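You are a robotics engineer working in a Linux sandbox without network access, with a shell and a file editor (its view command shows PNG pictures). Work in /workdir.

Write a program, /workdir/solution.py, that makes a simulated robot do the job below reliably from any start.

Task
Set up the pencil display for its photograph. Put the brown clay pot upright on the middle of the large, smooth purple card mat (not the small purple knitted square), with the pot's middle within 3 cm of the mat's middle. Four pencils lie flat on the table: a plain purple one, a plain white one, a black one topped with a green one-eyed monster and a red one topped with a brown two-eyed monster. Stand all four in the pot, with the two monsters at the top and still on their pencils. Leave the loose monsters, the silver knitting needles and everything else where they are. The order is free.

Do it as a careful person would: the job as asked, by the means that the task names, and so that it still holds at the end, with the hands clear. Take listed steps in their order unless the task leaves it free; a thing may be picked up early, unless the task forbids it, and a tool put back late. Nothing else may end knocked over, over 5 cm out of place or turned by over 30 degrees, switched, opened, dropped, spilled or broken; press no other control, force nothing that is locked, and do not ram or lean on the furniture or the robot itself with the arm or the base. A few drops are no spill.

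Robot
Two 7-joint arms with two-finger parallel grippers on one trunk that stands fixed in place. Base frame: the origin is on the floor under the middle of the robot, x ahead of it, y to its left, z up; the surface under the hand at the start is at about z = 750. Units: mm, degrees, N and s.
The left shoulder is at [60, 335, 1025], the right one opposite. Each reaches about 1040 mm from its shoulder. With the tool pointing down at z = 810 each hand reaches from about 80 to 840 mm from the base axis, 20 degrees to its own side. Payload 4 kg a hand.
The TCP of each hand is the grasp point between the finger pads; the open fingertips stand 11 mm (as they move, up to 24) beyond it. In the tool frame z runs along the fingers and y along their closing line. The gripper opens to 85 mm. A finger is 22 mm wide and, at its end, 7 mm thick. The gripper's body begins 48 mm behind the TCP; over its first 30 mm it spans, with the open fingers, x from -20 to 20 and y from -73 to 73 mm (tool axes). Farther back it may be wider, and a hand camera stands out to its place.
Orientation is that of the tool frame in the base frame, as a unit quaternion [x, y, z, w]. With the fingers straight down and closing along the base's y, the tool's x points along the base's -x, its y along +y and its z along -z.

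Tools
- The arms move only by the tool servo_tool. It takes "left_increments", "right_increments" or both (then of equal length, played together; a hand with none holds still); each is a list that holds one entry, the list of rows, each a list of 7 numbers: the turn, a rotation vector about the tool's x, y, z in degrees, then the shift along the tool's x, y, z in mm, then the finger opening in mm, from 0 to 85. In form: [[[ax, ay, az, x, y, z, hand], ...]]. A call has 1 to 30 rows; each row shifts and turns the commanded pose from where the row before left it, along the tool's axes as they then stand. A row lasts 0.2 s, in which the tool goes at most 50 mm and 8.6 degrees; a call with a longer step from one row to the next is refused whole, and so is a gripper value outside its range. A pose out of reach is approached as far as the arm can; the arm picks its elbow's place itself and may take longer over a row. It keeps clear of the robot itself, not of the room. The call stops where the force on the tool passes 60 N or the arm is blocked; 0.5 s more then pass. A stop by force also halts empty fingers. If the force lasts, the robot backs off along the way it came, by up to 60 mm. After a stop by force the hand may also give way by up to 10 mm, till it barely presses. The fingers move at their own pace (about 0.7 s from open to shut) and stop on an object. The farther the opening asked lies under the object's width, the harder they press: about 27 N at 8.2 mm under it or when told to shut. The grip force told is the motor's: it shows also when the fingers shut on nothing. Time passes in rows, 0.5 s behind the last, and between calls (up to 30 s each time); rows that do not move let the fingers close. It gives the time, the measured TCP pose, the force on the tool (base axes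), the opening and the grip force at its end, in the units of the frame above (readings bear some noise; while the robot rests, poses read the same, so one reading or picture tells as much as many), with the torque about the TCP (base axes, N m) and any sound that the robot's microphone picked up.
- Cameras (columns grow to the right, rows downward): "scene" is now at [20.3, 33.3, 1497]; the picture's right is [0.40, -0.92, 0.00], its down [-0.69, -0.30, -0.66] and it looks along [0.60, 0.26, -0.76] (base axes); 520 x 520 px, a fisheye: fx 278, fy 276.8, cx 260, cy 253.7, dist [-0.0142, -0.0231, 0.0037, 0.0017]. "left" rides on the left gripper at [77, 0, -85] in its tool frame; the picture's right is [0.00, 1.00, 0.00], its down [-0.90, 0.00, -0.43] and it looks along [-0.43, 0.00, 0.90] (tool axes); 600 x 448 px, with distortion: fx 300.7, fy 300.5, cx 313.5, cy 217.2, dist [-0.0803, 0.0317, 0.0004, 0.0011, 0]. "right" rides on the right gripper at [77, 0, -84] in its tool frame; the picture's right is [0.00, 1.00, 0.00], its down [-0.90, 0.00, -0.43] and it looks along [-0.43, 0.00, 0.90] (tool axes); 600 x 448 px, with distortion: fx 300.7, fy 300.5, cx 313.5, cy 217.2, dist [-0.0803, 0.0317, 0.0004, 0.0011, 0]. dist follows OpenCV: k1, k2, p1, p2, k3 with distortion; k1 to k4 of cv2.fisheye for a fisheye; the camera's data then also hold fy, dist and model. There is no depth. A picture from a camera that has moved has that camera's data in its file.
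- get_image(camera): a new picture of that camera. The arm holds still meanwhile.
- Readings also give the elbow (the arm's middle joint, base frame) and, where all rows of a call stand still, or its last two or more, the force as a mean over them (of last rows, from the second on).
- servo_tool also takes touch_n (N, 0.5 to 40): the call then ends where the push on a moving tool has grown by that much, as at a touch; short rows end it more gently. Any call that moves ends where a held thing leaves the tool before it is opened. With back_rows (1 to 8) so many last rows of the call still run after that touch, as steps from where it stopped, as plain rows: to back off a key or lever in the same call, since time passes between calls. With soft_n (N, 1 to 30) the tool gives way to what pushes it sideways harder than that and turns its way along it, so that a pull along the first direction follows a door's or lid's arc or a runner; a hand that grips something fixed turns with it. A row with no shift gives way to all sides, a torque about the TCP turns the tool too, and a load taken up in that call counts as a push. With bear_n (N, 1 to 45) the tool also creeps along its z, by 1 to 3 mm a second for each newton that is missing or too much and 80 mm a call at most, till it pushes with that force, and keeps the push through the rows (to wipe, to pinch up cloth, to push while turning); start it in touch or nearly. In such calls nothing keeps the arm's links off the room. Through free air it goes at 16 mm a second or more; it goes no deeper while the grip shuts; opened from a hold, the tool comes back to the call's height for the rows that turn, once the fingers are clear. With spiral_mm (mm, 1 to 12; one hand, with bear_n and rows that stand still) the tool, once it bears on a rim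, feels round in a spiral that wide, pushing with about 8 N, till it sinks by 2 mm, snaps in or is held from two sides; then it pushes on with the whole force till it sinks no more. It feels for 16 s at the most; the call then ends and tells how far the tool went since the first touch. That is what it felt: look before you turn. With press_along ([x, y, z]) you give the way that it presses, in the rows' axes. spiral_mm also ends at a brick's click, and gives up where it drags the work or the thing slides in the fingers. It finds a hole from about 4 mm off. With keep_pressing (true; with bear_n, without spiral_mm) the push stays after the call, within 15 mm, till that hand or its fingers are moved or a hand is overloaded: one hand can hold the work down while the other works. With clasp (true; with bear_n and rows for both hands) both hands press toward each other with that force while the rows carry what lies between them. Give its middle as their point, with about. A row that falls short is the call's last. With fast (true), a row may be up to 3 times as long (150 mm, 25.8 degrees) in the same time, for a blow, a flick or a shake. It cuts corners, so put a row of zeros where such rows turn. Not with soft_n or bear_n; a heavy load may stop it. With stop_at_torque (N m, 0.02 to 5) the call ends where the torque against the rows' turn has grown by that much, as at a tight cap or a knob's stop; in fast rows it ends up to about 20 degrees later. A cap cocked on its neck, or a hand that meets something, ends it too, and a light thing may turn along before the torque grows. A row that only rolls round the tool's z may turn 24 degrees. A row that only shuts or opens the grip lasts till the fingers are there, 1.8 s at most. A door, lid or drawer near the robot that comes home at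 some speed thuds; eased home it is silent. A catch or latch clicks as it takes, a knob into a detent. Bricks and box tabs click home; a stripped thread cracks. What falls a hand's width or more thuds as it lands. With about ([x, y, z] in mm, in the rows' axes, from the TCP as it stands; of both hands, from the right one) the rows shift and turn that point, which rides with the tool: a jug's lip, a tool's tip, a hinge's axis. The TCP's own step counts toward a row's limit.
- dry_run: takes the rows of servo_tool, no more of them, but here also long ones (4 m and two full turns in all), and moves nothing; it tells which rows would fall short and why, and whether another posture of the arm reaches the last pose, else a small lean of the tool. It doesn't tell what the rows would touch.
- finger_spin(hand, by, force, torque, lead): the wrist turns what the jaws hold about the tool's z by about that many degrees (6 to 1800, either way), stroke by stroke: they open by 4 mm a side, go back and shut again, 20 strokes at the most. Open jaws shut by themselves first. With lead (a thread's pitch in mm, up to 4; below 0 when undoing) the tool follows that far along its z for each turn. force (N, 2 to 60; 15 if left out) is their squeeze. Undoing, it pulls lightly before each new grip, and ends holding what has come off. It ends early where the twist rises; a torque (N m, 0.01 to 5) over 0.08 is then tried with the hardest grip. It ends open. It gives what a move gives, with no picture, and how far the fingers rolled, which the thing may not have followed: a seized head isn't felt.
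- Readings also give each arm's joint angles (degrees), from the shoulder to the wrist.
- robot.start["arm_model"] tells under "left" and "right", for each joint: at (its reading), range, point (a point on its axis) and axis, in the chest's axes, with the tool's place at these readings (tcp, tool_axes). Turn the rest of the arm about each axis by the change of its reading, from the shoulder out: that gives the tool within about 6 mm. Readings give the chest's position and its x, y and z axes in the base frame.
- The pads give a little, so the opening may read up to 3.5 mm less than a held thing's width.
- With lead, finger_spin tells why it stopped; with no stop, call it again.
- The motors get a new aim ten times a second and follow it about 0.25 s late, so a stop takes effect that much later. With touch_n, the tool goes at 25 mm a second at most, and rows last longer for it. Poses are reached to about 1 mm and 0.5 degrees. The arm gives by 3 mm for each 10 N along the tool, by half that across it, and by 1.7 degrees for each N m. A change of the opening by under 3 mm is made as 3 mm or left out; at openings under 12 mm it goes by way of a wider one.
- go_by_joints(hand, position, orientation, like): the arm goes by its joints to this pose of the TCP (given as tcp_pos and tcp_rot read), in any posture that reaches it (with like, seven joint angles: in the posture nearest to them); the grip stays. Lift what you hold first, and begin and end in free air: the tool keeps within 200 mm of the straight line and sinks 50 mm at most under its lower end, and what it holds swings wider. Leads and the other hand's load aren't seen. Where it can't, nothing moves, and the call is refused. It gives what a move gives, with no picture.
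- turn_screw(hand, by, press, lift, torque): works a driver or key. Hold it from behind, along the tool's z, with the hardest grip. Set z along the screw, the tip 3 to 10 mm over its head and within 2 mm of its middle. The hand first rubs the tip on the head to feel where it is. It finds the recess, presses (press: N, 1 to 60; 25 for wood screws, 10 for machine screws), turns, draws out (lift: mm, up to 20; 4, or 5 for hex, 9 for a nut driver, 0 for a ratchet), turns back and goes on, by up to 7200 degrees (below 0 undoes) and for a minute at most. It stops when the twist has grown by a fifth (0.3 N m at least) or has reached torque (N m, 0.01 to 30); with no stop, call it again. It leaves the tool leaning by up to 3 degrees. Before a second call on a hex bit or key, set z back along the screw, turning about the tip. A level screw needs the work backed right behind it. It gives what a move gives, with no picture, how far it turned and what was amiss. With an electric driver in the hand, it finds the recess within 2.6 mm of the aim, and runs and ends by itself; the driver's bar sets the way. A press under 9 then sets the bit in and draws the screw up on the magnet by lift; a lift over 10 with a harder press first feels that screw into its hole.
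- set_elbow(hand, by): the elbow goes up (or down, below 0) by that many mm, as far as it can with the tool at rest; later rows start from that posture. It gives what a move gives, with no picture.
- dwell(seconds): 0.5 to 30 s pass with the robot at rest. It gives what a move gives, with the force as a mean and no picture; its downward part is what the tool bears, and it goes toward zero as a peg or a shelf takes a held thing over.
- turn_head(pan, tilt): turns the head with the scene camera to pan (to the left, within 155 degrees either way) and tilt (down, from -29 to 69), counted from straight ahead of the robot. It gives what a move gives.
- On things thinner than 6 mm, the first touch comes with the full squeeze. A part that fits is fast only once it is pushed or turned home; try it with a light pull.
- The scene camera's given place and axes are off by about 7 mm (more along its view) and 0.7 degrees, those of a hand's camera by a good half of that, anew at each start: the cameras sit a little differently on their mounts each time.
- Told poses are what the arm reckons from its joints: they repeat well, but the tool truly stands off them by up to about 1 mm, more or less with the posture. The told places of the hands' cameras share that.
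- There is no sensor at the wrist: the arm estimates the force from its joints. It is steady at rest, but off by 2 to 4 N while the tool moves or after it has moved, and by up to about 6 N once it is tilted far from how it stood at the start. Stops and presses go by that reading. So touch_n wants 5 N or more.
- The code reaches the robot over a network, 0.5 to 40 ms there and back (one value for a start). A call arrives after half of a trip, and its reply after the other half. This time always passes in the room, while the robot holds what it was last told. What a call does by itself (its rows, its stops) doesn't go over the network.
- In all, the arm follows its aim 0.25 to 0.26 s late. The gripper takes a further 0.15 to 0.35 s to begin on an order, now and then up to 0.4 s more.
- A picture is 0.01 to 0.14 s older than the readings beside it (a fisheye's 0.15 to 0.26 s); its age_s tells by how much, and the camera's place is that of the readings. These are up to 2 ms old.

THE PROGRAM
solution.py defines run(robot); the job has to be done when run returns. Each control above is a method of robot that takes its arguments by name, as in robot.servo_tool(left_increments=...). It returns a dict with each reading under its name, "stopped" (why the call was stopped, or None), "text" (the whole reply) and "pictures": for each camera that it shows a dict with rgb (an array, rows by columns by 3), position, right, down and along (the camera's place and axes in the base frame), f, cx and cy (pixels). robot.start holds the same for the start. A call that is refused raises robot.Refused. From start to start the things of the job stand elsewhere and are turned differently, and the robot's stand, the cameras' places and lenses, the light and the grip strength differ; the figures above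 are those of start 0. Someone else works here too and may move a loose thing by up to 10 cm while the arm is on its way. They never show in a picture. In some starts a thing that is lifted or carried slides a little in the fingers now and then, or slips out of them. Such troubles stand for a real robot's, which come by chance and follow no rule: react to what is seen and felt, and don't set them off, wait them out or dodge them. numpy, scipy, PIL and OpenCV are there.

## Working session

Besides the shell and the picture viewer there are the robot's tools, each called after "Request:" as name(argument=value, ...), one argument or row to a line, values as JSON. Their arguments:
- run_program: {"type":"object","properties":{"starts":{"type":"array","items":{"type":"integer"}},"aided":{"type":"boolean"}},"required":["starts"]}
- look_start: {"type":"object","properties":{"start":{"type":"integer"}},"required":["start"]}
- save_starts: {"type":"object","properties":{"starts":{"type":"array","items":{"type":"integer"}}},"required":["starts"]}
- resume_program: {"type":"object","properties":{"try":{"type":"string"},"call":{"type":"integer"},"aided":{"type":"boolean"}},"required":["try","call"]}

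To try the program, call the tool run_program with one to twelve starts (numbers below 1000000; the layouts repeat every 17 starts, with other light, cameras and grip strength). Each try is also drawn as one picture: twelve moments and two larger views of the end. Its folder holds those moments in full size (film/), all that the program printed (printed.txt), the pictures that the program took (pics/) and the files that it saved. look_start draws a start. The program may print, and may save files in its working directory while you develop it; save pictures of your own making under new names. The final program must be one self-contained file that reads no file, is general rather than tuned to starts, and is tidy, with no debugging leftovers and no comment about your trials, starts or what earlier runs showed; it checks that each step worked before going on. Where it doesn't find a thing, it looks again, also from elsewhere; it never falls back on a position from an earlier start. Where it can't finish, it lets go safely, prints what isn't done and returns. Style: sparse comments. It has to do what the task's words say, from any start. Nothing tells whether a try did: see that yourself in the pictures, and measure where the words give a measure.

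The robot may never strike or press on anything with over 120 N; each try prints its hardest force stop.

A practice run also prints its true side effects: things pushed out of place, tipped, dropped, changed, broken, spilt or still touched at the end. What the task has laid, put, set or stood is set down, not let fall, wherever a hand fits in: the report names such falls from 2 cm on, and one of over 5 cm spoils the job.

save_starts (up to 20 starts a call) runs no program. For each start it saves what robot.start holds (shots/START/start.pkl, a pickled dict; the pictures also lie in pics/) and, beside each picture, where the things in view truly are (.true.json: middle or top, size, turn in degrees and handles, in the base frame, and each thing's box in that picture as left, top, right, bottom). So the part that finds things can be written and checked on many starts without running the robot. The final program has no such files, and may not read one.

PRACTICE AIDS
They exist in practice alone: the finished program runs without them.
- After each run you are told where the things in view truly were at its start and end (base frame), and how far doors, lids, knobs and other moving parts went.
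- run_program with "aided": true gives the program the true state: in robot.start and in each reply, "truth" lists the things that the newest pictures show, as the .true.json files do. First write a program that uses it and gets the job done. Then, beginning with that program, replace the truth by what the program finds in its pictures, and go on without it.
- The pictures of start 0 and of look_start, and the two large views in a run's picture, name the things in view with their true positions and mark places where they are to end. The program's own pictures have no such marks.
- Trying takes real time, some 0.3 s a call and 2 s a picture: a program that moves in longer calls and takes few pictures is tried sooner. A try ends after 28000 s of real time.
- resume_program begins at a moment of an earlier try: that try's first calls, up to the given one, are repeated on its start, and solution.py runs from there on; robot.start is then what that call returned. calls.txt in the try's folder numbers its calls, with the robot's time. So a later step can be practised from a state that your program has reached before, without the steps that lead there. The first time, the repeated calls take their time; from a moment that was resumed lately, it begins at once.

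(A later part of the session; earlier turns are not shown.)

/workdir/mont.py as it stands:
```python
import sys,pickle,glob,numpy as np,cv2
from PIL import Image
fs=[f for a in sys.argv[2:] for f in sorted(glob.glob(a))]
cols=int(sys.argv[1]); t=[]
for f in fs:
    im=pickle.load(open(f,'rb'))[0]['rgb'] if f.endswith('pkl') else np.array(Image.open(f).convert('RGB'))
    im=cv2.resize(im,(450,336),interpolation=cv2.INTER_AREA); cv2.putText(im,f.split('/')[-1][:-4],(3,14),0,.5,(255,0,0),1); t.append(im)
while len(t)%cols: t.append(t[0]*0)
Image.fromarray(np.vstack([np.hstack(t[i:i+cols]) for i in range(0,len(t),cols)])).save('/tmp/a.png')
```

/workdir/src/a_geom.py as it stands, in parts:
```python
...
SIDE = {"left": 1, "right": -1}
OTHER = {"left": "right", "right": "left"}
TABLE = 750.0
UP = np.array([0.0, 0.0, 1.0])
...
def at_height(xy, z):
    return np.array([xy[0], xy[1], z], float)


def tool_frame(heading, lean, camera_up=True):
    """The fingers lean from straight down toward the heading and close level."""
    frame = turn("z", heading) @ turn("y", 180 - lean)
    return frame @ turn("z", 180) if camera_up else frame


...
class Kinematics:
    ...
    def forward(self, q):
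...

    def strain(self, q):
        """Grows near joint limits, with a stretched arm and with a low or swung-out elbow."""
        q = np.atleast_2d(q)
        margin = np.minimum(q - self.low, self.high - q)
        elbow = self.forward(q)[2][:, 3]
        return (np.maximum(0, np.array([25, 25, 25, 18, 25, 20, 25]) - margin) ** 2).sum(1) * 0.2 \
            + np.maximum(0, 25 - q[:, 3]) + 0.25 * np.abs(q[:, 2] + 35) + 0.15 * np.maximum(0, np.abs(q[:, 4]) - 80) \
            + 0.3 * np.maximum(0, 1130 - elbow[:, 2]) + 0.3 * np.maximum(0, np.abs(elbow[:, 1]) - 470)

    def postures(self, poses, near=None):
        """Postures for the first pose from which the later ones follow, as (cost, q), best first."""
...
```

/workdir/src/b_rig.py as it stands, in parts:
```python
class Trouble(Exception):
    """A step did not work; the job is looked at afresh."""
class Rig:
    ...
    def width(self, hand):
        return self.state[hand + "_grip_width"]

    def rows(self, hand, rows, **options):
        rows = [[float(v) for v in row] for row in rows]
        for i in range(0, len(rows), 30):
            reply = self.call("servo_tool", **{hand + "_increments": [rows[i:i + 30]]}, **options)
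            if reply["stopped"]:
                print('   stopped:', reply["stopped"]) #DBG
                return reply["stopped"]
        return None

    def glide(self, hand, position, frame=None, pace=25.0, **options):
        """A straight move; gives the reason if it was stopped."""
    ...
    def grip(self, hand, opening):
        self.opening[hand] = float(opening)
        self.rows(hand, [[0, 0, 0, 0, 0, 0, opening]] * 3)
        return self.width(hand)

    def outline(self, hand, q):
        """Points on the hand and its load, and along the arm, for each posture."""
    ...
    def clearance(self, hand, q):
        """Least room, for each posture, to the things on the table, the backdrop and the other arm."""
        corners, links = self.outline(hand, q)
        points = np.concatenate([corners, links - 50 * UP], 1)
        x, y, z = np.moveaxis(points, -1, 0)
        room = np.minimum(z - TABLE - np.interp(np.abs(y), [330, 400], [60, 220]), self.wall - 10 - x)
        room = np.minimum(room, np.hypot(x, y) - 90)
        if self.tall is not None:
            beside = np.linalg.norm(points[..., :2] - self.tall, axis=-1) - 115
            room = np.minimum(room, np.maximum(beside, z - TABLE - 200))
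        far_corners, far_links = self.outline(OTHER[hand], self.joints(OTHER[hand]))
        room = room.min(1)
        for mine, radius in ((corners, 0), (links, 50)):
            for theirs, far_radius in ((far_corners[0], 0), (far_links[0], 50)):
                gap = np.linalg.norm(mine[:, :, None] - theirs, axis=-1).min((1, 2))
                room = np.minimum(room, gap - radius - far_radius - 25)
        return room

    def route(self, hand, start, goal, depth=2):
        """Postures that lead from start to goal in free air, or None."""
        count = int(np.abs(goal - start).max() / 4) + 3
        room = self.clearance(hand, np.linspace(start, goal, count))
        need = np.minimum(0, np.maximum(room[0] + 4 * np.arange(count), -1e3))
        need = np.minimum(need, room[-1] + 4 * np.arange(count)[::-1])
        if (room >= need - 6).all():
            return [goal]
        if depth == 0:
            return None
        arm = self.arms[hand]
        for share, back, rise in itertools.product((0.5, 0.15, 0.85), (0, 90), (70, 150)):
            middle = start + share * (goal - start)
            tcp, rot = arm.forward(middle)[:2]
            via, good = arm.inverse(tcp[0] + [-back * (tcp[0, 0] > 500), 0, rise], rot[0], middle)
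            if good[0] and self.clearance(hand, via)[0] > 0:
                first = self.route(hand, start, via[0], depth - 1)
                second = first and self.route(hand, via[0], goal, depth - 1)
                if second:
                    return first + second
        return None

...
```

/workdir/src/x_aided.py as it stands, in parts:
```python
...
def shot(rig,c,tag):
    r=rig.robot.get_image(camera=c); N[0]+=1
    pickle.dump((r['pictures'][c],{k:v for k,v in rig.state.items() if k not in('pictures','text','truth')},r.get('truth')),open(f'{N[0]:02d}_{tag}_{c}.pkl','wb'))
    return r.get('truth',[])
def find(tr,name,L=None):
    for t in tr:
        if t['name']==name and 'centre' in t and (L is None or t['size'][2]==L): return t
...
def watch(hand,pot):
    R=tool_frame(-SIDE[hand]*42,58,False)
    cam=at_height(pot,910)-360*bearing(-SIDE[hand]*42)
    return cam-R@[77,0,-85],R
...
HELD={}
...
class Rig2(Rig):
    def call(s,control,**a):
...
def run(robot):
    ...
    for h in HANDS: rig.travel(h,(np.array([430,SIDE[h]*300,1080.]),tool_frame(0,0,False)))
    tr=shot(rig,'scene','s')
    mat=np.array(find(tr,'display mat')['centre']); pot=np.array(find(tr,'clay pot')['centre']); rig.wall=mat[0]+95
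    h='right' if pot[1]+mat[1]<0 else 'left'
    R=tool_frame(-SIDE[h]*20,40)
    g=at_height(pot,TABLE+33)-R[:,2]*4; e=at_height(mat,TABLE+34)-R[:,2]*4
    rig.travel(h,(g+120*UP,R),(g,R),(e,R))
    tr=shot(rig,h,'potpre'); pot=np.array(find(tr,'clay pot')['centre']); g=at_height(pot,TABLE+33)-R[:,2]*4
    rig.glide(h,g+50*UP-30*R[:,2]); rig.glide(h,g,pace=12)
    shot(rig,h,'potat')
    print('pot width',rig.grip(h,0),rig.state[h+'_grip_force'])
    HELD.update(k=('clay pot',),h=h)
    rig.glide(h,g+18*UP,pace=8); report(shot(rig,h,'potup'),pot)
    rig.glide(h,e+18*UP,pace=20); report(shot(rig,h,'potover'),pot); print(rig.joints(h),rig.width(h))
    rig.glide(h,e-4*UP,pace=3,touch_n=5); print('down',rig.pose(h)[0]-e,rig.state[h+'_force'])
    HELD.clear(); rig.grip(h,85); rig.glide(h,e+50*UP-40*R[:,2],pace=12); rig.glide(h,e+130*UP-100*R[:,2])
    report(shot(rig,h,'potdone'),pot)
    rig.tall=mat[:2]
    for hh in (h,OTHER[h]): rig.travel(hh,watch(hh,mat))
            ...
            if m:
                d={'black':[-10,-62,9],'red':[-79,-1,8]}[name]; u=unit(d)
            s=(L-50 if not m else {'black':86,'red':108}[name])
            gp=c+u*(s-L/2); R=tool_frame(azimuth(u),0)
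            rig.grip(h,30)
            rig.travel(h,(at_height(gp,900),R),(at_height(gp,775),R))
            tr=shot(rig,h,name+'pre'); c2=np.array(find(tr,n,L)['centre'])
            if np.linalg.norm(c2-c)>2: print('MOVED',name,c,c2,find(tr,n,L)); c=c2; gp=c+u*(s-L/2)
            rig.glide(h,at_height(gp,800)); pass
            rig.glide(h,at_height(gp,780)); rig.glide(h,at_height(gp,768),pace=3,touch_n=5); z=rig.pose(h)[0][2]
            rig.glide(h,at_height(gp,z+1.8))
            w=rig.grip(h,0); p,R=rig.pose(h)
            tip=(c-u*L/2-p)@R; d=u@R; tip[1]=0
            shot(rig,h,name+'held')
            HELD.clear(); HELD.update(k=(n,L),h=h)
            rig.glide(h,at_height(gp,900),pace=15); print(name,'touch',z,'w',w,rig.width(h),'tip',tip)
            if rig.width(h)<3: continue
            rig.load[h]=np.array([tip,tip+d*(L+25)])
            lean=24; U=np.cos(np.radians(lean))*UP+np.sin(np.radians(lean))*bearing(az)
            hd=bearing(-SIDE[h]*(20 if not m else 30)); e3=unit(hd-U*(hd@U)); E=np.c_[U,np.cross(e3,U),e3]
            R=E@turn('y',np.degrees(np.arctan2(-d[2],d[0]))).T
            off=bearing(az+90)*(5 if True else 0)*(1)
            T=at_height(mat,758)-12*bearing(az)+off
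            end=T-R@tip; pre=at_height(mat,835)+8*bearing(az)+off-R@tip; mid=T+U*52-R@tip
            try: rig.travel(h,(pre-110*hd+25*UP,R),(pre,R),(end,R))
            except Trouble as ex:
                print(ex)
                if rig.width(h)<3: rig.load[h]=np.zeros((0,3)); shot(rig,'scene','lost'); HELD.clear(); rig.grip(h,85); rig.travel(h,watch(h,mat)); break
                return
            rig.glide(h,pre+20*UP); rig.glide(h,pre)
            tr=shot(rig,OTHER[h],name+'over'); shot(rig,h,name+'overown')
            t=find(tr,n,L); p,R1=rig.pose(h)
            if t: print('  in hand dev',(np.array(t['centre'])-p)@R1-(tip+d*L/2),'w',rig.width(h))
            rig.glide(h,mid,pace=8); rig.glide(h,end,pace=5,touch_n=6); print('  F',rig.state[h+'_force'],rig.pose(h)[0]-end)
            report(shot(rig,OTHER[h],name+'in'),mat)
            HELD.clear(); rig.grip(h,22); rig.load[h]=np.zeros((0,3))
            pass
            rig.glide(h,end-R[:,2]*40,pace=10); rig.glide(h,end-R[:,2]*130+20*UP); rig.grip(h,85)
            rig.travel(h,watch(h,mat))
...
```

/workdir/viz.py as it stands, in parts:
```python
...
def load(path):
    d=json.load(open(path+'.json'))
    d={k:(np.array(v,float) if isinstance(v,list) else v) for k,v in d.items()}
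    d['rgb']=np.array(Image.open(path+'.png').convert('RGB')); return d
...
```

```bash
cd /workdir; python3 - <<'E'
s=open('src/a_geom.py').read()
s=s.replace('''    def strain(self, q):''','''    def steer(self, q, positions):
        """Bends shoulder and elbow so that each posture has the TCP at its position."""
        q, free = q.copy(), [0, 1, 3]
        for _ in range(8):
            tcp, _, joints, axes = self.forward(q)
            jac = np.cross(axes, tcp[:, None] - joints)[:, free]
            gram = jac.transpose(0, 2, 1) @ jac + 2500 * np.eye(3)
            step = np.degrees(jac @ np.linalg.solve(gram, (positions - tcp)[..., None]))[..., 0]
            q[:, free] = np.clip(q[:, free] + np.clip(step, -15, 15), [-170, -120, 8], [170, 120, 140])
        return q

    def strain(self, q):''')
open('src/a_geom.py','w').write(s)
s=open('src/b_rig.py').read()
i=s.index('    def route(')
s=s[:i]+'''    def routes(self, hand, start, goal):
        """Yields lists of postures that lead from start to goal in free air."""
        arm = self.arms[hand]
        ends = arm.forward([start, goal])[0]
        count = int(max(np.abs(goal - start).max() / 5, np.linalg.norm(ends[1] - ends[0]) / 20)) + 3
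        share = np.linspace(0, 1, count)[:, None]
        arch = np.minimum(1, 4 * np.minimum(share, 1 - share))
        for bulge in ([0, 0, 0], [0, 0, 40], [-50, 30, 40], [0, 60, 40], [0, 0, 100], [-90, 60, 100],
                      [60, 0, 100], [-60, 120, 160]):
            line = ends[0] + share * (ends[1] - ends[0]) + arch * bulge * [1, SIDE[hand], 1]
            path = start + share * (goal - start)
            path[1:-1] = arm.steer(path[1:-1], line[1:-1])
            room = self.clearance(hand, path)
            if (room < np.minimum(0, np.minimum(room[0] + 150 * share, room[-1] + 150 * (1 - share)))[:, 0] - 8).any():
                continue
            tcp, stops = arm.forward(path)[0], [0]
            while stops[-1] < count - 1:
                i = stops[-1]
                for j in range(count - 1, i, -1):
                    direct = np.linspace(path[i], path[j], j - i + 1)
                    stray = np.linalg.norm(arm.forward(direct)[0] - tcp[i:j + 1], axis=1)
                    if (stray < np.clip(room[i:j + 1], 12, 45)).all():
                        break
                stops.append(j)
            yield list(path[stops[1:]])

    def follow(self, hand, route, pose):
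        for q in route:
            tcp, rot = pose if q is route[-1] else (v[0] for v in self.arms[hand].forward(q)[:2])
            reply = self.call("go_by_joints", hand=hand, position=[float(v) for v in tcp],
                              orientation=Rotation.from_matrix(rot).as_quat().tolist(), like=q.tolist())
            if reply["stopped"]:
                raise Trouble(f"the {hand} arm was stopped: {reply['stopped']}")

    def try_travel(self, hand, poses):
        tried = []
        for _, goal in self.arms[hand].postures(poses, self.joints(hand)):
            if len(tried) == 3 or any(np.abs(goal - q).max() < 20 for q in tried):
                continue
            tried.append(goal)
            far = self.arm_gap(hand, *self.outline(hand, goal))[0]
            if far < -10:
                log('   goal near other arm', far) #DBG
                continue
            for route in itertools.islice(self.routes(hand, self.joints(hand), goal), 3):
                try:
                    self.follow(hand, route, poses[0])
                    log('   t%.0f'%self.state['time'], hand, 'travel', np.round(poses[0][0]), len(route), np.round(self.joints(hand)), 'dq%.0f far%.0f'%(np.abs(self.joints(hand)-goal).max(),far)) #DBG
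                    return True
                except self.robot.Refused as refusal:
                    log('   REFUSED', refusal, np.round(route), far) #DBG
                    break
        return False

    def park(self, hand):
        pose = np.array([430, SIDE[hand] * 340, 1090.0]), tool_frame(0, 0)
        return np.linalg.norm(self.pose(hand)[0] - pose[0]) > 10 and self.try_travel(hand, [pose])

    def travel(self, hand, *poses):
        """Goes by joints to the first pose, in a posture from which the later ones can be reached."""
        if not (self.try_travel(hand, poses)
                or not len(self.load[OTHER[hand]]) and self.park(OTHER[hand]) and self.try_travel(hand, poses)):
            raise Trouble(f"the {hand} arm finds no free way")
'''
s=s.replace('''        far_corners, far_links = self.outline(OTHER[hand], self.joints(OTHER[hand]))
        room = room.min(1)
        for mine, radius in ((corners, 0), (links, 50)):
            for theirs, far_radius in ((far_corners[0], 0), (far_links[0], 50)):
                gap = np.linalg.norm(mine[:, :, None] - theirs, axis=-1).min((1, 2))
                room = np.minimum(room, gap - radius - far_radius - 25)
        return room
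''','''        return np.minimum(room.min(1), self.arm_gap(hand, corners, links))

    def arm_gap(self, hand, corners, links):
        far_corners, far_links = self.outline(OTHER[hand], self.joints(OTHER[hand]))
        return np.min([np.linalg.norm(mine[:, :, None] - theirs, axis=-1).min((1, 2)) - radius - far_radius - 40
                       for mine, radius in ((corners, 0), (links, 50))
                       for theirs, far_radius in ((far_corners[0], 0), (far_links[0], 50))], 0)
''')
s=s.replace("print('   stopped:', reply[\"stopped\"]) #DBG","log('   stopped:', reply[\"stopped\"][:90]) #DBG")
open('src/b_rig.py','w').write(s)

s=open('src/x_aided.py').read()
s=s.replace("N=[0]","N=[0]\ndef log(*a):\n    with open('log.txt','a') as f: print(*a,file=f)\nprint_=print")
s=s.replace("print(","log(").replace("as f: log(","as f: print(")
s=s.replace("""    rig.glide(h,g+50*UP-30*R[:,2]); rig.glide(h,g,pace=12)
    shot(rig,h,'potat')
""","""    while True:
        ok=True
        for w in (g+60*UP-30*R[:,2],g+30*UP-15*R[:,2],g):
            rig.glide(h,w,pace=15); p2=np.array(find(shot(rig,h,'potapp'),'clay pot')['centre'])
            if np.linalg.norm(p2-pot)>3: ok=False; break
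        if ok: break
        rig.glide(h,g+120*UP); pot=np.array(find(shot(rig,h,'potpre'),'clay pot')['centre']); g=at_height(pot,TABLE+33)-R[:,2]*4; rig.travel(h,(g+120*UP,R),(g,R),(e,R))
""")
s=s.replace("""            rig.glide(h,at_height(gp,800)); pass
""","""            ok=True
            for zz in (830,790):
                rig.glide(h,at_height(gp,zz)); c2=np.array(find(shot(rig,h,name+'app'),n,L)['centre'])
                if np.linalg.norm(c2-c)>2: ok=False; break
            if not ok: rig.glide(h,at_height(gp,900)); log('moved, skip',name); shot(rig,h,name+'moved'); rig.grip(h,85); rig.travel(h,watch(h,mat)); break
""")
s=s.replace("rig.glide(h,at_height(gp,z+1.8))","rig.glide(h,at_height(gp,z+0.7))")
s=s.replace("            if rig.width(h)<3: continue","            if rig.width(h)<3: HELD.clear(); rig.grip(h,85); rig.travel(h,watch(h,mat)); break")
s=s.replace("            rig.glide(h,pre+20*UP); rig.glide(h,pre)","            rig.glide(h,pre+20*UP); rig.glide(h,pre)\n            if rig.width(h)<3: HELD.clear(); rig.load[h]=np.zeros((0,3)); rig.glide(h,pre-110*hd+25*UP); rig.grip(h,85); rig.travel(h,watch(h,mat)); shot(rig,h,'lost'); break")
open('src/x_aided.py','w').write(s)
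E
cat src/a_geom.py src/b_rig.py src/x_aided.py > solution.py; python3 -c "import solution"
```

```text
(no output)
```

Request:
run_program(
  starts=[3,5,6,7,8,9,10,11,12,13],
  aided=true,
)

```text
start 3: the program ran to its end; ended at 250 s after 168 calls; force stops 0; side effects: none; picture: runs/007_start3/film.png
truly, at the start (base frame, mm): clay pot middle [692.0, -107.0, 783.0], turned 175.0 degrees; display mat middle [886.0, -50.0, 751.0], turned -90.0 degrees; blunt pencil middle [570.0, 65.0, 754.0], turned -90.0 degrees; clay pot top [692.0, -107.0, 755.0], turned 175.0 degrees; blunt pencil middle [490.0, -190.0, 754.0], turned -90.0 degrees; pencil middle [463.0, -14.0, 761.0], turned -14.0 degrees; pencil middle [359.0, -75.0, 759.0], turned -92.0 degrees; row counter button middle [610.0, 185.0, 774.0], slid to -0.0 (shut 0.0, open 4.0); three-eyed monster topper middle [588.0, -261.0, 771.0], turned -76.0 degrees; row counter middle [620.0, 185.0, 761.0], turned -90.0 degrees; yarn oddment middle [570.0, 250.0, 766.0], turned -90.0 degrees; one-eyed monster topper middle [453.0, -76.0, 765.0], turned -14.0 degrees; eyeless monster topper middle [585.0, -359.0, 766.0], turned -98.0 degrees; yarn strand middle [684.0, 95.0, 751.0]; yarn oddment middle [630.0, 262.0, 766.0], turned -40.0 degrees; knitting mill crank middle [640.0, 381.0, 918.0], turned to 0.0 degrees (shut 0.0, open 360.0)
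truly, at the end (base frame, mm): clay pot middle [887.0, -50.0, 784.0], turned 176.0 degrees; display mat middle [886.0, -50.0, 751.0], turned -90.0 degrees; blunt pencil middle [909.0, -42.0, 822.0], turned 162.0 degrees; clay pot top [887.0, -50.0, 756.0], turned 176.0 degrees; blunt pencil middle [900.0, -27.0, 826.0], turned -116.0 degrees; pencil middle [896.0, -66.0, 812.0], turned -3.0 degrees; pencil middle [884.0, -28.0, 824.0], turned 106.0 degrees; shaggy monster topper middle [688.0, -285.0, 773.0], turned -110.0 degrees; yarn strand middle [684.0, 95.0, 751.0]; row counter button middle [610.0, 185.0, 774.0], slid to -0.0 (shut 0.0, open 4.0); row counter middle [620.0, 185.0, 761.0], turned -90.0 degrees; three-eyed monster topper middle [588.0, -261.0, 771.0], turned -76.0 degrees; yarn oddment middle [690.0, 250.0, 766.0], turned 10.0 degrees; two-eyed monster topper middle [894.0, 17.0, 888.0], turned 106.0 degrees; eyeless monster topper middle [679.0, -356.0, 766.0], turned -80.0 degrees; yarn oddment middle [630.0, 262.0, 766.0], turned -40.0 degrees
truly, parts that move: row counter button slides from 0 (shut) to 4 (open) mm: -0 at the start, -0 to -0 on the way, -0 at the end; knitting mill crank turns from 0 (shut) to 360 (open) degrees: 0 at the start, 0 to 0 on the way, 0 at the end; needle ring turns from 0 (shut) to 360 (open) degrees: 0 at the start, 0 to 0 on the way, 0 at the end

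start 5: the program ran to its end; ended at 260 s after 163 calls; force stops 0; side effects: none; picture: runs/007_start5/film.png
truly, at the start (base frame, mm): clay pot middle [547.0, -150.0, 783.0], turned -78.0 degrees; display mat middle [836.0, -50.0, 751.0], turned -90.0 degrees; blunt pencil middle [520.0, 65.0, 754.0], turned -90.0 degrees; clay pot top [547.0, -150.0, 755.0], turned -78.0 degrees; blunt pencil middle [440.0, -190.0, 754.0], turned -90.0 degrees; pencil middle [413.0, -14.0, 761.0], turned -14.0 degrees; pencil middle [309.0, -75.0, 759.0], turned -92.0 degrees; three-eyed monster topper middle [538.0, -261.0, 771.0], turned -76.0 degrees; eyeless monster topper middle [535.0, -359.0, 766.0], turned -98.0 degrees; shaggy monster topper middle [638.0, -285.0, 773.0], turned -110.0 degrees; eyeless monster topper middle [629.0, -356.0, 766.0], turned -80.0 degrees; row counter button middle [560.0, 185.0, 774.0], slid to -0.0 (shut 0.0, open 4.0); one-eyed monster topper middle [403.0, -76.0, 765.0], turned -14.0 degrees; knitting mill crank middle [590.0, 381.0, 918.0], turned to 0.0 degrees (shut 0.0, open 360.0); yarn oddment middle [520.0, 250.0, 766.0], turned -90.0 degrees; row counter middle [570.0, 185.0, 761.0], turned -90.0 degrees
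truly, at the end (base frame, mm): clay pot middle [834.0, -53.0, 784.0], turned -80.0 degrees; display mat middle [836.0, -50.0, 751.0], turned -90.0 degrees; blunt pencil middle [889.0, -61.0, 755.0], turned 158.0 degrees; clay pot top [834.0, -53.0, 756.0], turned -80.0 degrees; blunt pencil middle [843.0, -30.0, 822.0], turned -53.0 degrees; pencil middle [847.0, -67.0, 814.0], turned 0.0 degrees; pencil middle [829.0, -29.0, 822.0], turned 133.0 degrees; shaggy monster topper middle [638.0, -285.0, 773.0], turned -110.0 degrees; yarn strand middle [634.0, 95.0, 751.0]; row counter button middle [560.0, 185.0, 774.0], slid to -0.0 (shut 0.0, open 4.0); row counter middle [570.0, 185.0, 761.0], turned -90.0 degrees; three-eyed monster topper middle [538.0, -261.0, 771.0], turned -76.0 degrees; two-eyed monster topper middle [835.0, 19.0, 885.0], turned 133.0 degrees; yarn oddment middle [640.0, 250.0, 766.0], turned 10.0 degrees; eyeless monster topper middle [629.0, -356.0, 766.0], turned -80.0 degrees; yarn oddment middle [580.0, 262.0, 766.0], turned -40.0 degrees
truly, parts that move: row counter button slides from 0 (shut) to 4 (open) mm: -0 at the start, -0 to -0 on the way, -0 at the end; knitting mill crank turns from 0 (shut) to 360 (open) degrees: 0 at the start, 0 to 0 on the way, 0 at the end; needle ring turns from 0 (shut) to 360 (open) degrees: 0 at the start, 0 to 0 on the way, 0 at the end

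start 6: the program ran to its end; ended at 261 s after 169 calls; force stops 0; side effects: none; picture: runs/007_start6/film.png
truly, at the start (base frame, mm): clay pot middle [562.0, -28.0, 783.0], turned -128.0 degrees; display mat middle [836.0, 0.0, 751.0], turned -90.0 degrees; blunt pencil middle [520.0, 115.0, 754.0], turned -90.0 degrees; clay pot top [562.0, -28.0, 755.0], turned -128.0 degrees; blunt pencil middle [440.0, -140.0, 754.0], turned -90.0 degrees; pencil middle [413.0, 36.0, 761.0], turned -14.0 degrees; pencil middle [309.0, -25.0, 759.0], turned -92.0 degrees; three-eyed monster topper middle [538.0, -211.0, 771.0], turned -76.0 degrees; row counter button middle [560.0, 235.0, 774.0], slid to -0.0 (shut 0.0, open 4.0); eyeless monster topper middle [535.0, -309.0, 766.0], turned -98.0 degrees; shaggy monster topper middle [638.0, -235.0, 773.0], turned -110.0 degrees; row counter middle [570.0, 235.0, 761.0], turned -90.0 degrees; eyeless monster topper middle [629.0, -306.0, 766.0], turned -80.0 degrees; yarn strand middle [634.0, 145.0, 751.0]; yarn oddment middle [520.0, 300.0, 766.0], turned -90.0 degrees; one-eyed monster topper middle [403.0, -26.0, 765.0], turned -14.0 degrees
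truly, at the end (base frame, mm): clay pot middle [837.0, 0.0, 784.0], turned -128.0 degrees; display mat middle [836.0, 0.0, 751.0], turned -90.0 degrees; blunt pencil middle [859.0, 4.0, 821.0], turned 169.0 degrees; clay pot top [837.0, 0.0, 756.0], turned -128.0 degrees; blunt pencil middle [848.0, 23.0, 824.0], turned -122.0 degrees; pencil middle [846.0, -16.0, 813.0], turned 0.0 degrees; pencil middle [839.0, 22.0, 828.0], turned 84.0 degrees; shaggy monster topper middle [638.0, -235.0, 773.0], turned -110.0 degrees; yarn strand middle [634.0, 145.0, 751.0]; row counter button middle [560.0, 235.0, 774.0], slid to -0.0 (shut 0.0, open 4.0); row counter middle [570.0, 235.0, 761.0], turned -90.0 degrees; three-eyed monster topper middle [538.0, -211.0, 771.0], turned -76.0 degrees; yarn oddment middle [640.0, 300.0, 766.0], turned 10.0 degrees; eyeless monster topper middle [629.0, -306.0, 766.0], turned -80.0 degrees; yarn oddment middle [580.0, 312.0, 766.0], turned -40.0 degrees; two-eyed monster topper middle [862.0, 64.0, 890.0], turned 84.0 degrees
truly, parts that move: row counter button slides from 0 (shut) to 4 (open) mm: -0 at the start, -0 to -0 on the way, -0 at the end; knitting mill crank turns from 0 (shut) to 360 (open) degrees: 0 at the start, 0 to 0 on the way, 0 at the end; needle ring turns from 0 (shut) to 360 (open) degrees: 0 at the start, 0 to 0 on the way, 0 at the end

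start 7: the program ran to its end; ended at 236 s after 152 calls; force stops 0; side effects: none; picture: runs/007_start7/film.png
truly, at the start (base frame, mm): clay pot middle [587.0, -112.0, 783.0], turned -22.0 degrees; display mat middle [836.0, 0.0, 751.0], turned -90.0 degrees; blunt pencil middle [520.0, 115.0, 754.0], turned -90.0 degrees; clay pot top [587.0, -112.0, 755.0], turned -22.0 degrees; blunt pencil middle [440.0, -140.0, 754.0], turned -90.0 degrees; pencil middle [413.0, 36.0, 761.0], turned -14.0 degrees; pencil middle [309.0, -25.0, 759.0], turned -92.0 degrees; row counter button middle [560.0, 235.0, 774.0], slid to -0.0 (shut 0.0, open 4.0); row counter middle [570.0, 235.0, 761.0], turned -90.0 degrees; three-eyed monster topper middle [538.0, -211.0, 771.0], turned -76.0 degrees; eyeless monster topper middle [535.0, -309.0, 766.0], turned -98.0 degrees; yarn strand middle [634.0, 145.0, 751.0]; yarn oddment middle [520.0, 300.0, 766.0], turned -90.0 degrees; yarn oddment middle [580.0, 312.0, 766.0], turned -40.0 degrees; shaggy monster topper middle [638.0, -235.0, 773.0], turned -110.0 degrees; eyeless monster topper middle [629.0, -306.0, 766.0], turned -80.0 degrees
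truly, at the end (base frame, mm): clay pot middle [836.0, 2.0, 784.0], turned -22.0 degrees; display mat middle [836.0, 0.0, 751.0], turned -90.0 degrees; blunt pencil middle [859.0, 5.0, 821.0], turned -119.0 degrees; clay pot top [836.0, 2.0, 756.0], turned -22.0 degrees; blunt pencil middle [850.0, 23.0, 824.0], turned -143.0 degrees; pencil middle [845.0, -15.0, 814.0], turned -1.0 degrees; pencil middle [344.0, -48.0, 762.0], turned -111.0 degrees; shaggy monster topper middle [638.0, -235.0, 773.0], turned -110.0 degrees; yarn strand middle [634.0, 145.0, 751.0]; row counter button middle [560.0, 235.0, 774.0], slid to -0.0 (shut 0.0, open 4.0); row counter middle [570.0, 235.0, 761.0], turned -90.0 degrees; three-eyed monster topper middle [538.0, -211.0, 771.0], turned -76.0 degrees; yarn oddment middle [640.0, 300.0, 766.0], turned 10.0 degrees; eyeless monster topper middle [629.0, -306.0, 766.0], turned -80.0 degrees; yarn oddment middle [580.0, 312.0, 766.0], turned -40.0 degrees; stuffing wad middle [717.0, -324.0, 759.0]
truly, parts that move: row counter button slides from 0 (shut) to 4 (open) mm: -0 at the start, -0 to -0 on the way, -0 at the end; knitting mill crank turns from 0 (shut) to 360 (open) degrees: 0 at the start, 0 to 0 on the way, 0 at the end; needle ring turns from 0 (shut) to 360 (open) degrees: 0 at the start, 0 to 0 on the way, 0 at the end

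start 8: the program ran to its end; ended at 256 s after 169 calls; force stops 0; side effects: none; picture: runs/007_start8/film.png
truly, at the start (base frame, mm): clay pot middle [559.0, -34.0, 783.0], turned -158.0 degrees; display mat middle [836.0, 0.0, 751.0], turned -90.0 degrees; blunt pencil middle [520.0, 115.0, 754.0], turned -90.0 degrees; clay pot top [559.0, -34.0, 755.0], turned -158.0 degrees; blunt pencil middle [440.0, -140.0, 754.0], turned -90.0 degrees; pencil middle [413.0, 36.0, 761.0], turned -14.0 degrees; pencil middle [309.0, -25.0, 759.0], turned -92.0 degrees; three-eyed monster topper middle [538.0, -211.0, 771.0], turned -76.0 degrees; row counter button middle [560.0, 235.0, 774.0], slid to -0.0 (shut 0.0, open 4.0); eyeless monster topper middle [535.0, -309.0, 766.0], turned -98.0 degrees; shaggy monster topper middle [638.0, -235.0, 773.0], turned -110.0 degrees; row counter middle [570.0, 235.0, 761.0], turned -90.0 degrees; eyeless monster topper middle [629.0, -306.0, 766.0], turned -80.0 degrees; yarn oddment middle [520.0, 300.0, 766.0], turned -90.0 degrees; yarn oddment middle [580.0, 312.0, 766.0], turned -40.0 degrees; knitting mill crank middle [590.0, 431.0, 918.0], turned to 0.0 degrees (shut 0.0, open 360.0)
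truly, at the end (base frame, mm): clay pot middle [837.0, 2.0, 784.0], turned -159.0 degrees; display mat middle [836.0, 0.0, 751.0], turned -90.0 degrees; blunt pencil middle [860.0, 4.0, 821.0], turned -179.0 degrees; clay pot top [837.0, 2.0, 756.0], turned -159.0 degrees; blunt pencil middle [853.0, 22.0, 825.0], turned -128.0 degrees; pencil middle [845.0, -15.0, 813.0], turned -5.0 degrees; pencil middle [832.0, 26.0, 822.0], turned 126.0 degrees; shaggy monster topper middle [638.0, -235.0, 773.0], turned -110.0 degrees; yarn strand middle [634.0, 145.0, 751.0]; row counter middle [570.0, 235.0, 761.0], turned -90.0 degrees; three-eyed monster topper middle [538.0, -211.0, 771.0], turned -76.0 degrees; two-eyed monster topper middle [835.0, 76.0, 884.0], turned 126.0 degrees; yarn oddment middle [640.0, 300.0, 766.0], turned 10.0 degrees; eyeless monster topper middle [629.0, -306.0, 766.0], turned -80.0 degrees; yarn oddment middle [580.0, 312.0, 766.0], turned -40.0 degrees; one-eyed monster topper middle [852.0, -53.0, 863.0], turned -5.0 degrees
truly, parts that move: row counter button slides from 0 (shut) to 4 (open) mm: -0 at the start, -0 to -0 on the way, -0 at the end; knitting mill crank turns from 0 (shut) to 360 (open) degrees: 0 at the start, 0 to 0 on the way, 0 at the end; needle ring turns from 0 (shut) to 360 (open) degrees: 0 at the start, 0 to 0 on the way, 0 at the end

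start 9: the program ran to its end; ended at 252 s after 163 calls; force stops 0; side effects: none; picture: runs/007_start9/film.png
truly, at the start (base frame, mm): clay pot middle [546.0, -133.0, 783.0], turned 163.0 degrees; display mat middle [836.0, -50.0, 751.0], turned -90.0 degrees; blunt pencil middle [520.0, 65.0, 754.0], turned -90.0 degrees; clay pot top [546.0, -133.0, 755.0], turned 163.0 degrees; blunt pencil middle [440.0, -190.0, 754.0], turned -90.0 degrees; pencil middle [413.0, -14.0, 761.0], turned -14.0 degrees; pencil middle [309.0, -75.0, 759.0], turned -92.0 degrees; eyeless monster topper middle [535.0, -359.0, 766.0], turned -98.0 degrees; three-eyed monster topper middle [538.0, -261.0, 771.0], turned -76.0 degrees; row counter button middle [560.0, 185.0, 774.0], slid to -0.0 (shut 0.0, open 4.0); one-eyed monster topper middle [403.0, -76.0, 765.0], turned -14.0 degrees; row counter middle [570.0, 185.0, 761.0], turned -90.0 degrees; yarn oddment middle [520.0, 250.0, 766.0], turned -90.0 degrees; eyeless monster topper middle [629.0, -356.0, 766.0], turned -80.0 degrees; shaggy monster topper middle [638.0, -285.0, 773.0], turned -110.0 degrees; yarn strand middle [634.0, 95.0, 751.0]
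truly, at the end (base frame, mm): clay pot middle [837.0, -51.0, 784.0], turned 163.0 degrees; display mat middle [836.0, -50.0, 751.0], turned -90.0 degrees; blunt pencil middle [860.0, -46.0, 821.0], turned -167.0 degrees; clay pot top [837.0, -51.0, 756.0], turned 163.0 degrees; blunt pencil middle [852.0, -30.0, 825.0], turned 167.0 degrees; pencil middle [846.0, -66.0, 813.0], turned 5.0 degrees; pencil middle [832.0, -26.0, 823.0], turned 114.0 degrees; shaggy monster topper middle [638.0, -285.0, 773.0], turned -110.0 degrees; yarn strand middle [634.0, 95.0, 751.0]; row counter button middle [560.0, 185.0, 774.0], slid to -0.0 (shut 0.0, open 4.0); row counter middle [570.0, 185.0, 761.0], turned -90.0 degrees; three-eyed monster topper middle [538.0, -261.0, 771.0], turned -76.0 degrees; two-eyed monster topper middle [836.0, 23.0, 884.0], turned 114.0 degrees; yarn oddment middle [640.0, 250.0, 766.0], turned 10.0 degrees; eyeless monster topper middle [629.0, -356.0, 766.0], turned -80.0 degrees; yarn oddment middle [580.0, 262.0, 766.0], turned -40.0 degrees
truly, parts that move: row counter button slides from 0 (shut) to 4 (open) mm: -0 at the start, -0 to -0 on the way, -0 at the end; knitting mill crank turns from 0 (shut) to 360 (open) degrees: 0 at the start, 0 to 0 on the way, 0 at the end; needle ring turns from 0 (shut) to 360 (open) degrees: 0 at the start, 0 to 0 on the way, 0 at the end

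start 10: the program ran to its end; ended at 249 s after 168 calls; force stops 0; side effects: none; picture: runs/007_start10/film.png
truly, at the start (base frame, mm): clay pot middle [625.0, -92.0, 783.0], turned 49.0 degrees; display mat middle [836.0, 0.0, 751.0], turned -90.0 degrees; blunt pencil middle [520.0, 115.0, 754.0], turned -90.0 degrees; clay pot top [625.0, -92.0, 755.0], turned 49.0 degrees; blunt pencil middle [440.0, -140.0, 754.0], turned -90.0 degrees; pencil middle [413.0, 36.0, 761.0], turned -14.0 degrees; pencil middle [309.0, -25.0, 759.0], turned -92.0 degrees; eyeless monster topper middle [535.0, -309.0, 766.0], turned -98.0 degrees; three-eyed monster topper middle [538.0, -211.0, 771.0], turned -76.0 degrees; eyeless monster topper middle [629.0, -306.0, 766.0], turned -80.0 degrees; shaggy monster topper middle [638.0, -235.0, 773.0], turned -110.0 degrees; row counter button middle [560.0, 235.0, 774.0], slid to -0.0 (shut 0.0, open 4.0); knitting mill crank middle [590.0, 431.0, 918.0], turned to 0.0 degrees (shut 0.0, open 360.0); knitted square middle [526.0, -434.0, 753.0], its own corners [[487.0, -381.0, 754.0], [494.0, -482.0, 753.0], [563.0, -487.0, 753.0], [556.0, -387.0, 753.0]], 100% lying open; row counter middle [570.0, 235.0, 761.0], turned -90.0 degrees; yarn oddment middle [520.0, 300.0, 766.0], turned -90.0 degrees
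truly, at the end (base frame, mm): clay pot middle [837.0, 1.0, 784.0], turned 49.0 degrees; display mat middle [836.0, 0.0, 751.0], turned -90.0 degrees; blunt pencil middle [859.0, 6.0, 821.0], turned 113.0 degrees; clay pot top [837.0, 1.0, 756.0], turned 49.0 degrees; blunt pencil middle [851.0, 22.0, 825.0], turned -118.0 degrees; pencil middle [846.0, -16.0, 812.0], turned -3.0 degrees; pencil middle [830.0, 25.0, 823.0], turned 82.0 degrees; shaggy monster topper middle [638.0, -235.0, 773.0], turned -110.0 degrees; yarn strand middle [634.0, 145.0, 751.0]; row counter button middle [560.0, 235.0, 774.0], slid to -0.0 (shut 0.0, open 4.0); row counter middle [570.0, 235.0, 761.0], turned -90.0 degrees; three-eyed monster topper middle [538.0, -211.0, 771.0], turned -76.0 degrees; two-eyed monster topper middle [835.0, 73.0, 885.0], turned 82.0 degrees; yarn oddment middle [640.0, 300.0, 766.0], turned 10.0 degrees; eyeless monster topper middle [629.0, -306.0, 766.0], turned -80.0 degrees; yarn oddment middle [580.0, 312.0, 766.0], turned -40.0 degrees
truly, parts that move: row counter button slides from 0 (shut) to 4 (open) mm: -0 at the start, -0 to -0 on the way, -0 at the end; knitting mill crank turns from 0 (shut) to 360 (open) degrees: 0 at the start, 0 to 0 on the way, 0 at the end; needle ring turns from 0 (shut) to 360 (open) degrees: 0 at the start, 0 to 0 on the way, 0 at the end

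start 11: the program ran to its end; ended at 260 s after 169 calls; force stops 0; side effects: none; picture: runs/007_start11/film.png
truly, at the start (base frame, mm): clay pot middle [653.0, -11.0, 783.0], turned 73.0 degrees; display mat middle [836.0, 50.0, 751.0], turned -90.0 degrees; blunt pencil middle [520.0, 165.0, 754.0], turned -90.0 degrees; clay pot top [653.0, -11.0, 755.0], turned 73.0 degrees; blunt pencil middle [440.0, -90.0, 754.0], turned -90.0 degrees; pencil middle [413.0, 86.0, 761.0], turned -14.0 degrees; pencil middle [309.0, 25.0, 759.0], turned -92.0 degrees; knitting mill crank middle [590.0, 481.0, 918.0], turned to 0.0 degrees (shut 0.0, open 360.0); row counter button middle [560.0, 285.0, 774.0], slid to -0.0 (shut 0.0, open 4.0); row counter middle [570.0, 285.0, 761.0], turned -90.0 degrees; yarn oddment middle [520.0, 350.0, 766.0], turned -90.0 degrees; yarn oddment middle [580.0, 362.0, 766.0], turned -40.0 degrees; yarn oddment middle [640.0, 350.0, 766.0], turned 10.0 degrees; yarn strand middle [634.0, 195.0, 751.0]; three-eyed monster topper middle [538.0, -161.0, 771.0], turned -76.0 degrees; eyeless monster topper middle [535.0, -259.0, 766.0], turned -98.0 degrees
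truly, at the end (base frame, mm): clay pot middle [836.0, 50.0, 784.0], turned 69.0 degrees; display mat middle [836.0, 50.0, 751.0], turned -90.0 degrees; blunt pencil middle [859.0, 54.0, 821.0], turned -169.0 degrees; clay pot top [836.0, 50.0, 756.0], turned 69.0 degrees; blunt pencil middle [852.0, 71.0, 825.0], turned -128.0 degrees; pencil middle [846.0, 34.0, 813.0], turned -57.0 degrees; pencil middle [836.0, 72.0, 824.0], turned 121.0 degrees; shaggy monster topper middle [638.0, -185.0, 773.0], turned -110.0 degrees; yarn strand middle [634.0, 195.0, 751.0]; row counter button middle [560.0, 285.0, 774.0], slid to -0.0 (shut 0.0, open 4.0); row counter middle [570.0, 285.0, 761.0], turned -90.0 degrees; three-eyed monster topper middle [538.0, -161.0, 771.0], turned -76.0 degrees; yarn oddment middle [640.0, 350.0, 766.0], turned 10.0 degrees; eyeless monster topper middle [629.0, -256.0, 766.0], turned -80.0 degrees; two-eyed monster topper middle [846.0, 118.0, 887.0], turned 121.0 degrees; yarn oddment middle [580.0, 362.0, 766.0], turned -40.0 degrees
truly, parts that move: knitting mill crank turns from 0 (shut) to 360 (open) degrees: 0 at the start, 0 to 0 on the way, 0 at the end; row counter button slides from 0 (shut) to 4 (open) mm: -0 at the start, -0 to -0 on the way, -0 at the end

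start 12: the program ran to its end; ended at 246 s after 169 calls; force stops 0; side effects: topper green was pushed out of place; topper green came off; picture: runs/007_start12/film.png
truly, at the start (base frame, mm): clay pot middle [613.0, 7.0, 783.0], turned 139.0 degrees; display mat middle [836.0, 0.0, 751.0], turned -90.0 degrees; blunt pencil middle [520.0, 115.0, 754.0], turned -90.0 degrees; clay pot top [613.0, 7.0, 755.0], turned 139.0 degrees; blunt pencil middle [440.0, -140.0, 754.0], turned -90.0 degrees; pencil middle [413.0, 36.0, 761.0], turned -14.0 degrees; pencil middle [309.0, -25.0, 759.0], turned -92.0 degrees; knitting mill crank middle [590.0, 431.0, 918.0], turned to 0.0 degrees (shut 0.0, open 360.0); three-eyed monster topper middle [538.0, -211.0, 771.0], turned -76.0 degrees; eyeless monster topper middle [535.0, -309.0, 766.0], turned -98.0 degrees; row counter button middle [560.0, 235.0, 774.0], slid to -0.0 (shut 0.0, open 4.0); yarn oddment middle [520.0, 300.0, 766.0], turned -90.0 degrees; row counter middle [570.0, 235.0, 761.0], turned -90.0 degrees; yarn oddment middle [580.0, 312.0, 766.0], turned -40.0 degrees; shaggy monster topper middle [638.0, -235.0, 773.0], turned -110.0 degrees; eyeless monster topper middle [629.0, -306.0, 766.0], turned -80.0 degrees
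truly, at the end (base frame, mm): clay pot middle [847.0, -1.0, 784.0], turned 134.0 degrees; display mat middle [836.0, 0.0, 751.0], turned -90.0 degrees; blunt pencil middle [853.0, -22.0, 818.0], turned 170.0 degrees; clay pot top [847.0, -1.0, 756.0], turned 134.0 degrees; blunt pencil middle [871.0, 10.0, 825.0], turned 143.0 degrees; pencil middle [840.0, 2.0, 821.0], turned 54.0 degrees; pencil middle [841.0, 23.0, 822.0], turned 136.0 degrees; shaggy monster topper middle [638.0, -235.0, 773.0], turned -110.0 degrees; yarn strand middle [634.0, 145.0, 751.0]; row counter button middle [560.0, 235.0, 774.0], slid to -0.0 (shut 0.0, open 4.0); row counter middle [570.0, 235.0, 761.0], turned -90.0 degrees; three-eyed monster topper middle [538.0, -211.0, 771.0], turned -76.0 degrees; yarn oddment middle [640.0, 300.0, 766.0], turned 10.0 degrees; two-eyed monster topper middle [843.0, 72.0, 884.0], turned 136.0 degrees; eyeless monster topper middle [629.0, -306.0, 766.0], turned -80.0 degrees; yarn oddment middle [580.0, 312.0, 766.0], turned -40.0 degrees
truly, parts that move: knitting mill crank turns from 0 (shut) to 360 (open) degrees: 0 at the start, 0 to 0 on the way, 0 at the end; row counter button slides from 0 (shut) to 4 (open) mm: -0 at the start, -0 to -0 on the way, -0 at the end; counter reset button slides from 0 (shut) to 4 (open) mm: -0 at the start, -0 to -0 on the way, -0 at the end; needle ring turns from 0 (shut) to 360 (open) degrees: 0 at the start, 0 to 0 on the way, 0 at the end

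start 13: the program ran to its end; ended at 254 s after 168 calls; force stops 0; side effects: none; picture: runs/007_start13/film.png
truly, at the start (base frame, mm): clay pot middle [542.0, -69.0, 783.0], turned 137.0 degrees; display mat middle [836.0, 0.0, 751.0], turned -90.0 degrees; blunt pencil middle [520.0, 115.0, 754.0], turned -90.0 degrees; clay pot top [542.0, -69.0, 755.0], turned 137.0 degrees; blunt pencil middle [440.0, -140.0, 754.0], turned -90.0 degrees; pencil middle [413.0, 36.0, 761.0], turned -14.0 degrees; pencil middle [309.0, -25.0, 759.0], turned -92.0 degrees; row counter button middle [560.0, 235.0, 774.0], slid to -0.0 (shut 0.0, open 4.0); row counter middle [570.0, 235.0, 761.0], turned -90.0 degrees; three-eyed monster topper middle [538.0, -211.0, 771.0], turned -76.0 degrees; yarn oddment middle [520.0, 300.0, 766.0], turned -90.0 degrees; yarn strand middle [634.0, 145.0, 751.0]; eyeless monster topper middle [535.0, -309.0, 766.0], turned -98.0 degrees; yarn oddment middle [580.0, 312.0, 766.0], turned -40.0 degrees; knitting mill crank middle [590.0, 431.0, 918.0], turned to 0.0 degrees (shut 0.0, open 360.0); shaggy monster topper middle [638.0, -235.0, 773.0], turned -110.0 degrees
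truly, at the end (base frame, mm): clay pot middle [837.0, 1.0, 784.0], turned 138.0 degrees; display mat middle [836.0, 0.0, 751.0], turned -90.0 degrees; blunt pencil middle [860.0, 8.0, 822.0], turned -168.0 degrees; clay pot top [837.0, 1.0, 756.0], turned 138.0 degrees; blunt pencil middle [850.0, 23.0, 825.0], turned -118.0 degrees; pencil middle [846.0, -16.0, 813.0], turned -2.0 degrees; pencil middle [832.0, 23.0, 822.0], turned 87.0 degrees; shaggy monster topper middle [638.0, -235.0, 773.0], turned -110.0 degrees; yarn strand middle [634.0, 145.0, 751.0]; row counter button middle [560.0, 235.0, 774.0], slid to -0.0 (shut 0.0, open 4.0); row counter middle [570.0, 235.0, 761.0], turned -90.0 degrees; three-eyed monster topper middle [538.0, -211.0, 771.0], turned -76.0 degrees; two-eyed monster topper middle [838.0, 69.0, 886.0], turned 87.0 degrees; yarn oddment middle [640.0, 300.0, 766.0], turned 10.0 degrees; eyeless monster topper middle [629.0, -306.0, 766.0], turned -80.0 degrees; yarn oddment middle [580.0, 312.0, 766.0], turned -40.0 degrees
truly, parts that move: row counter button slides from 0 (shut) to 4 (open) mm: -0 at the start, -0 to -0 on the way, -0 at the end; knitting mill crank turns from 0 (shut) to 360 (open) degrees: 0 at the start, 0 to 0 on the way, 0 at the end; needle ring turns from 0 (shut) to 360 (open) degrees: 0 at the start, 0 to 0 on the way, 0 at the end
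```

```bash
cd /workdir; grep -H -E "SLIDE|JUMP|MOVED|left the tool|REFUSED|goal near|in hand dev.*[0-9][0-9]\." runs/007_*/log.txt | sed 's/runs.007_//; s/.log.txt//' | cut -c1-190; grep -h "touch 7" runs/007_*/log.txt | awk '{printf "%s/%s ",$5,$6}'; echo; grep -A12 "black touch" runs/007_start12/log.txt | cut -c1-200;  python3 mont.py 4 'runs/007_start12/*black[hoia][evnf]*.pkl' 'runs/007_start5/*purple[oi]*.pkl'
```

```text
start10:   SLIDE t127.1 go_by_joints ('blunt pencil', 150) [ 0.5 -0.2 -3.6] tilt 80 at [622.0, 64.0, 951.0] w 7.1
start10:   SLIDE t178.7 go_by_joints ('pencil', 157) [ 0.3  0.5 -2.8] tilt 34 at [684.0, -22.0, 926.0] w 7.1
start11:   JUMP t16.8 ('clay pot', (66.0, 66.0, 66.0)) [653. -11. 783.] [625.0, 43.0, 784.0] 79.0 2
start11:   JUMP t18.2 ('clay pot', (66.0, 66.0, 66.0)) [625.  43. 784.] [611.0, 77.0, 783.0] 69.0 0
start12:   SLIDE t226.5 servo_tool ('pencil', 135) [-1.8 -0.2 -1.8] tilt 50 at [841.0, -32.0, 920.0] w 7.2
start12:   SLIDE t231.5 servo_tool ('pencil', 135) [ 3.5 -0.3 -6.7] tilt 63 at [834.0, -16.0, 839.0] w 7.2
start12:   JUMP t233.0 ('pencil', (7.0, 8.0, 135.0)) [834. -16. 839.] [840.0, 2.0, 821.0] 54.0 90
start3:   JUMP t19.2 ('clay pot', (66.0, 66.0, 66.0)) [ 692. -107.  783.] [606.0, -94.0, 783.0] 176.0 0
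start5:  in hand dev [-12.6  -0.8  26.8] w 6.8
start7:   stopped: stopped in row 8 (right hand): the held thing left the tool; the commanded pose is now the
start8:   SLIDE t139.2 servo_tool ('blunt pencil', 150) [-0.8 -2.6  0.3] tilt 24 at [874.0, -10.0, 872.0] w 8.0
start9:   SLIDE t76.2 go_by_joints ('blunt pencil', 160) [ 0.6  0.5 -3.3] tilt 30 at [715.0, -83.0, 947.0] w 8.1
start9:   SLIDE t137.3 servo_tool ('blunt pencil', 150) [ 0.5  1.3 -2.3] tilt 23 at [871.0, -62.0, 905.0] w 7.1
8.0/8.0 8.0/8.0 8.0/8.0 7.6/7.6 8.0/8.0 8.0/8.0 8.0/8.0 7.1/7.1 8.0/8.0 8.0/6.8 8.0/8.0 7.6/7.2 8.1/8.1 8.1/8.1 8.1/8.1 7.6/7.6 8.1/8.1 8.1/8.1 8.1/8.1 7.0/7.0 8.1/8.1 8.1/6.8 8.1/8.1 6.8/6.8 8.1/8.1 8.1/8.1 8.1/7.0 6.7/6.7 8.0/8.0 8.0/8.0 8.0/0.0 7.7/6.8 8.0/8.0 8.0/8.0 8.0/8.0 7.1/6.8 8.1/8.1 8.1/8.1 8.1/8.1 7.8/7.8 
black touch 773.8 w 7.6 7.2 tip [-84.6   0.   22.9]
   t225 left travel [744.  18. 942.] 3 [  5.  51. -33. 102. -21. -42.  58.] dq3 far65
   SLIDE t226.5 servo_tool ('pencil', 135) [-1.8 -0.2 -1.8] tilt 50 at [841.0, -32.0, 920.0] w 7.2
  in hand dev [ 1.5 -0.9 -6.5] w 7.2
   SLIDE t231.5 servo_tool ('pencil', 135) [ 3.5 -0.3 -6.7] tilt 63 at [834.0, -16.0, 839.0] w 7.2
   stopped: stopped in row 11 (left hand): the force on the tool changed by as much as was asked; the 
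  F [-0.3, -1.5, -1.4] [ 0.1 -4.9 10.8]
   STATE pot [847.0, -1.0, 784.0] tilt 0; white az 25 r 26 h 70 tilt 32; purple az -72 r 22 h 63 tilt 35; black az -131 r 20 h 84 tilt 63; red az 104 r 25 h 67 tilt 34; 
   JUMP t233.0 ('pencil', (7.0, 8.0, 135.0)) [834. -16. 839.] [840.0, 2.0, 821.0] 54.0 90
   t246 left travel [652. 165. 930.] 4 [ -26.   41.  -36.  114. -126.   22.  -11.] dq0 far195
   STATE pot [847.0, -1.0, 784.0] tilt 0; white az 25 r 26 h 70 tilt 32; purple az -74 r 22 h 63 tilt 35; black az 157 r 8 h 66 tilt 90; red az 104 r 25 h 67 tilt 34; 
```

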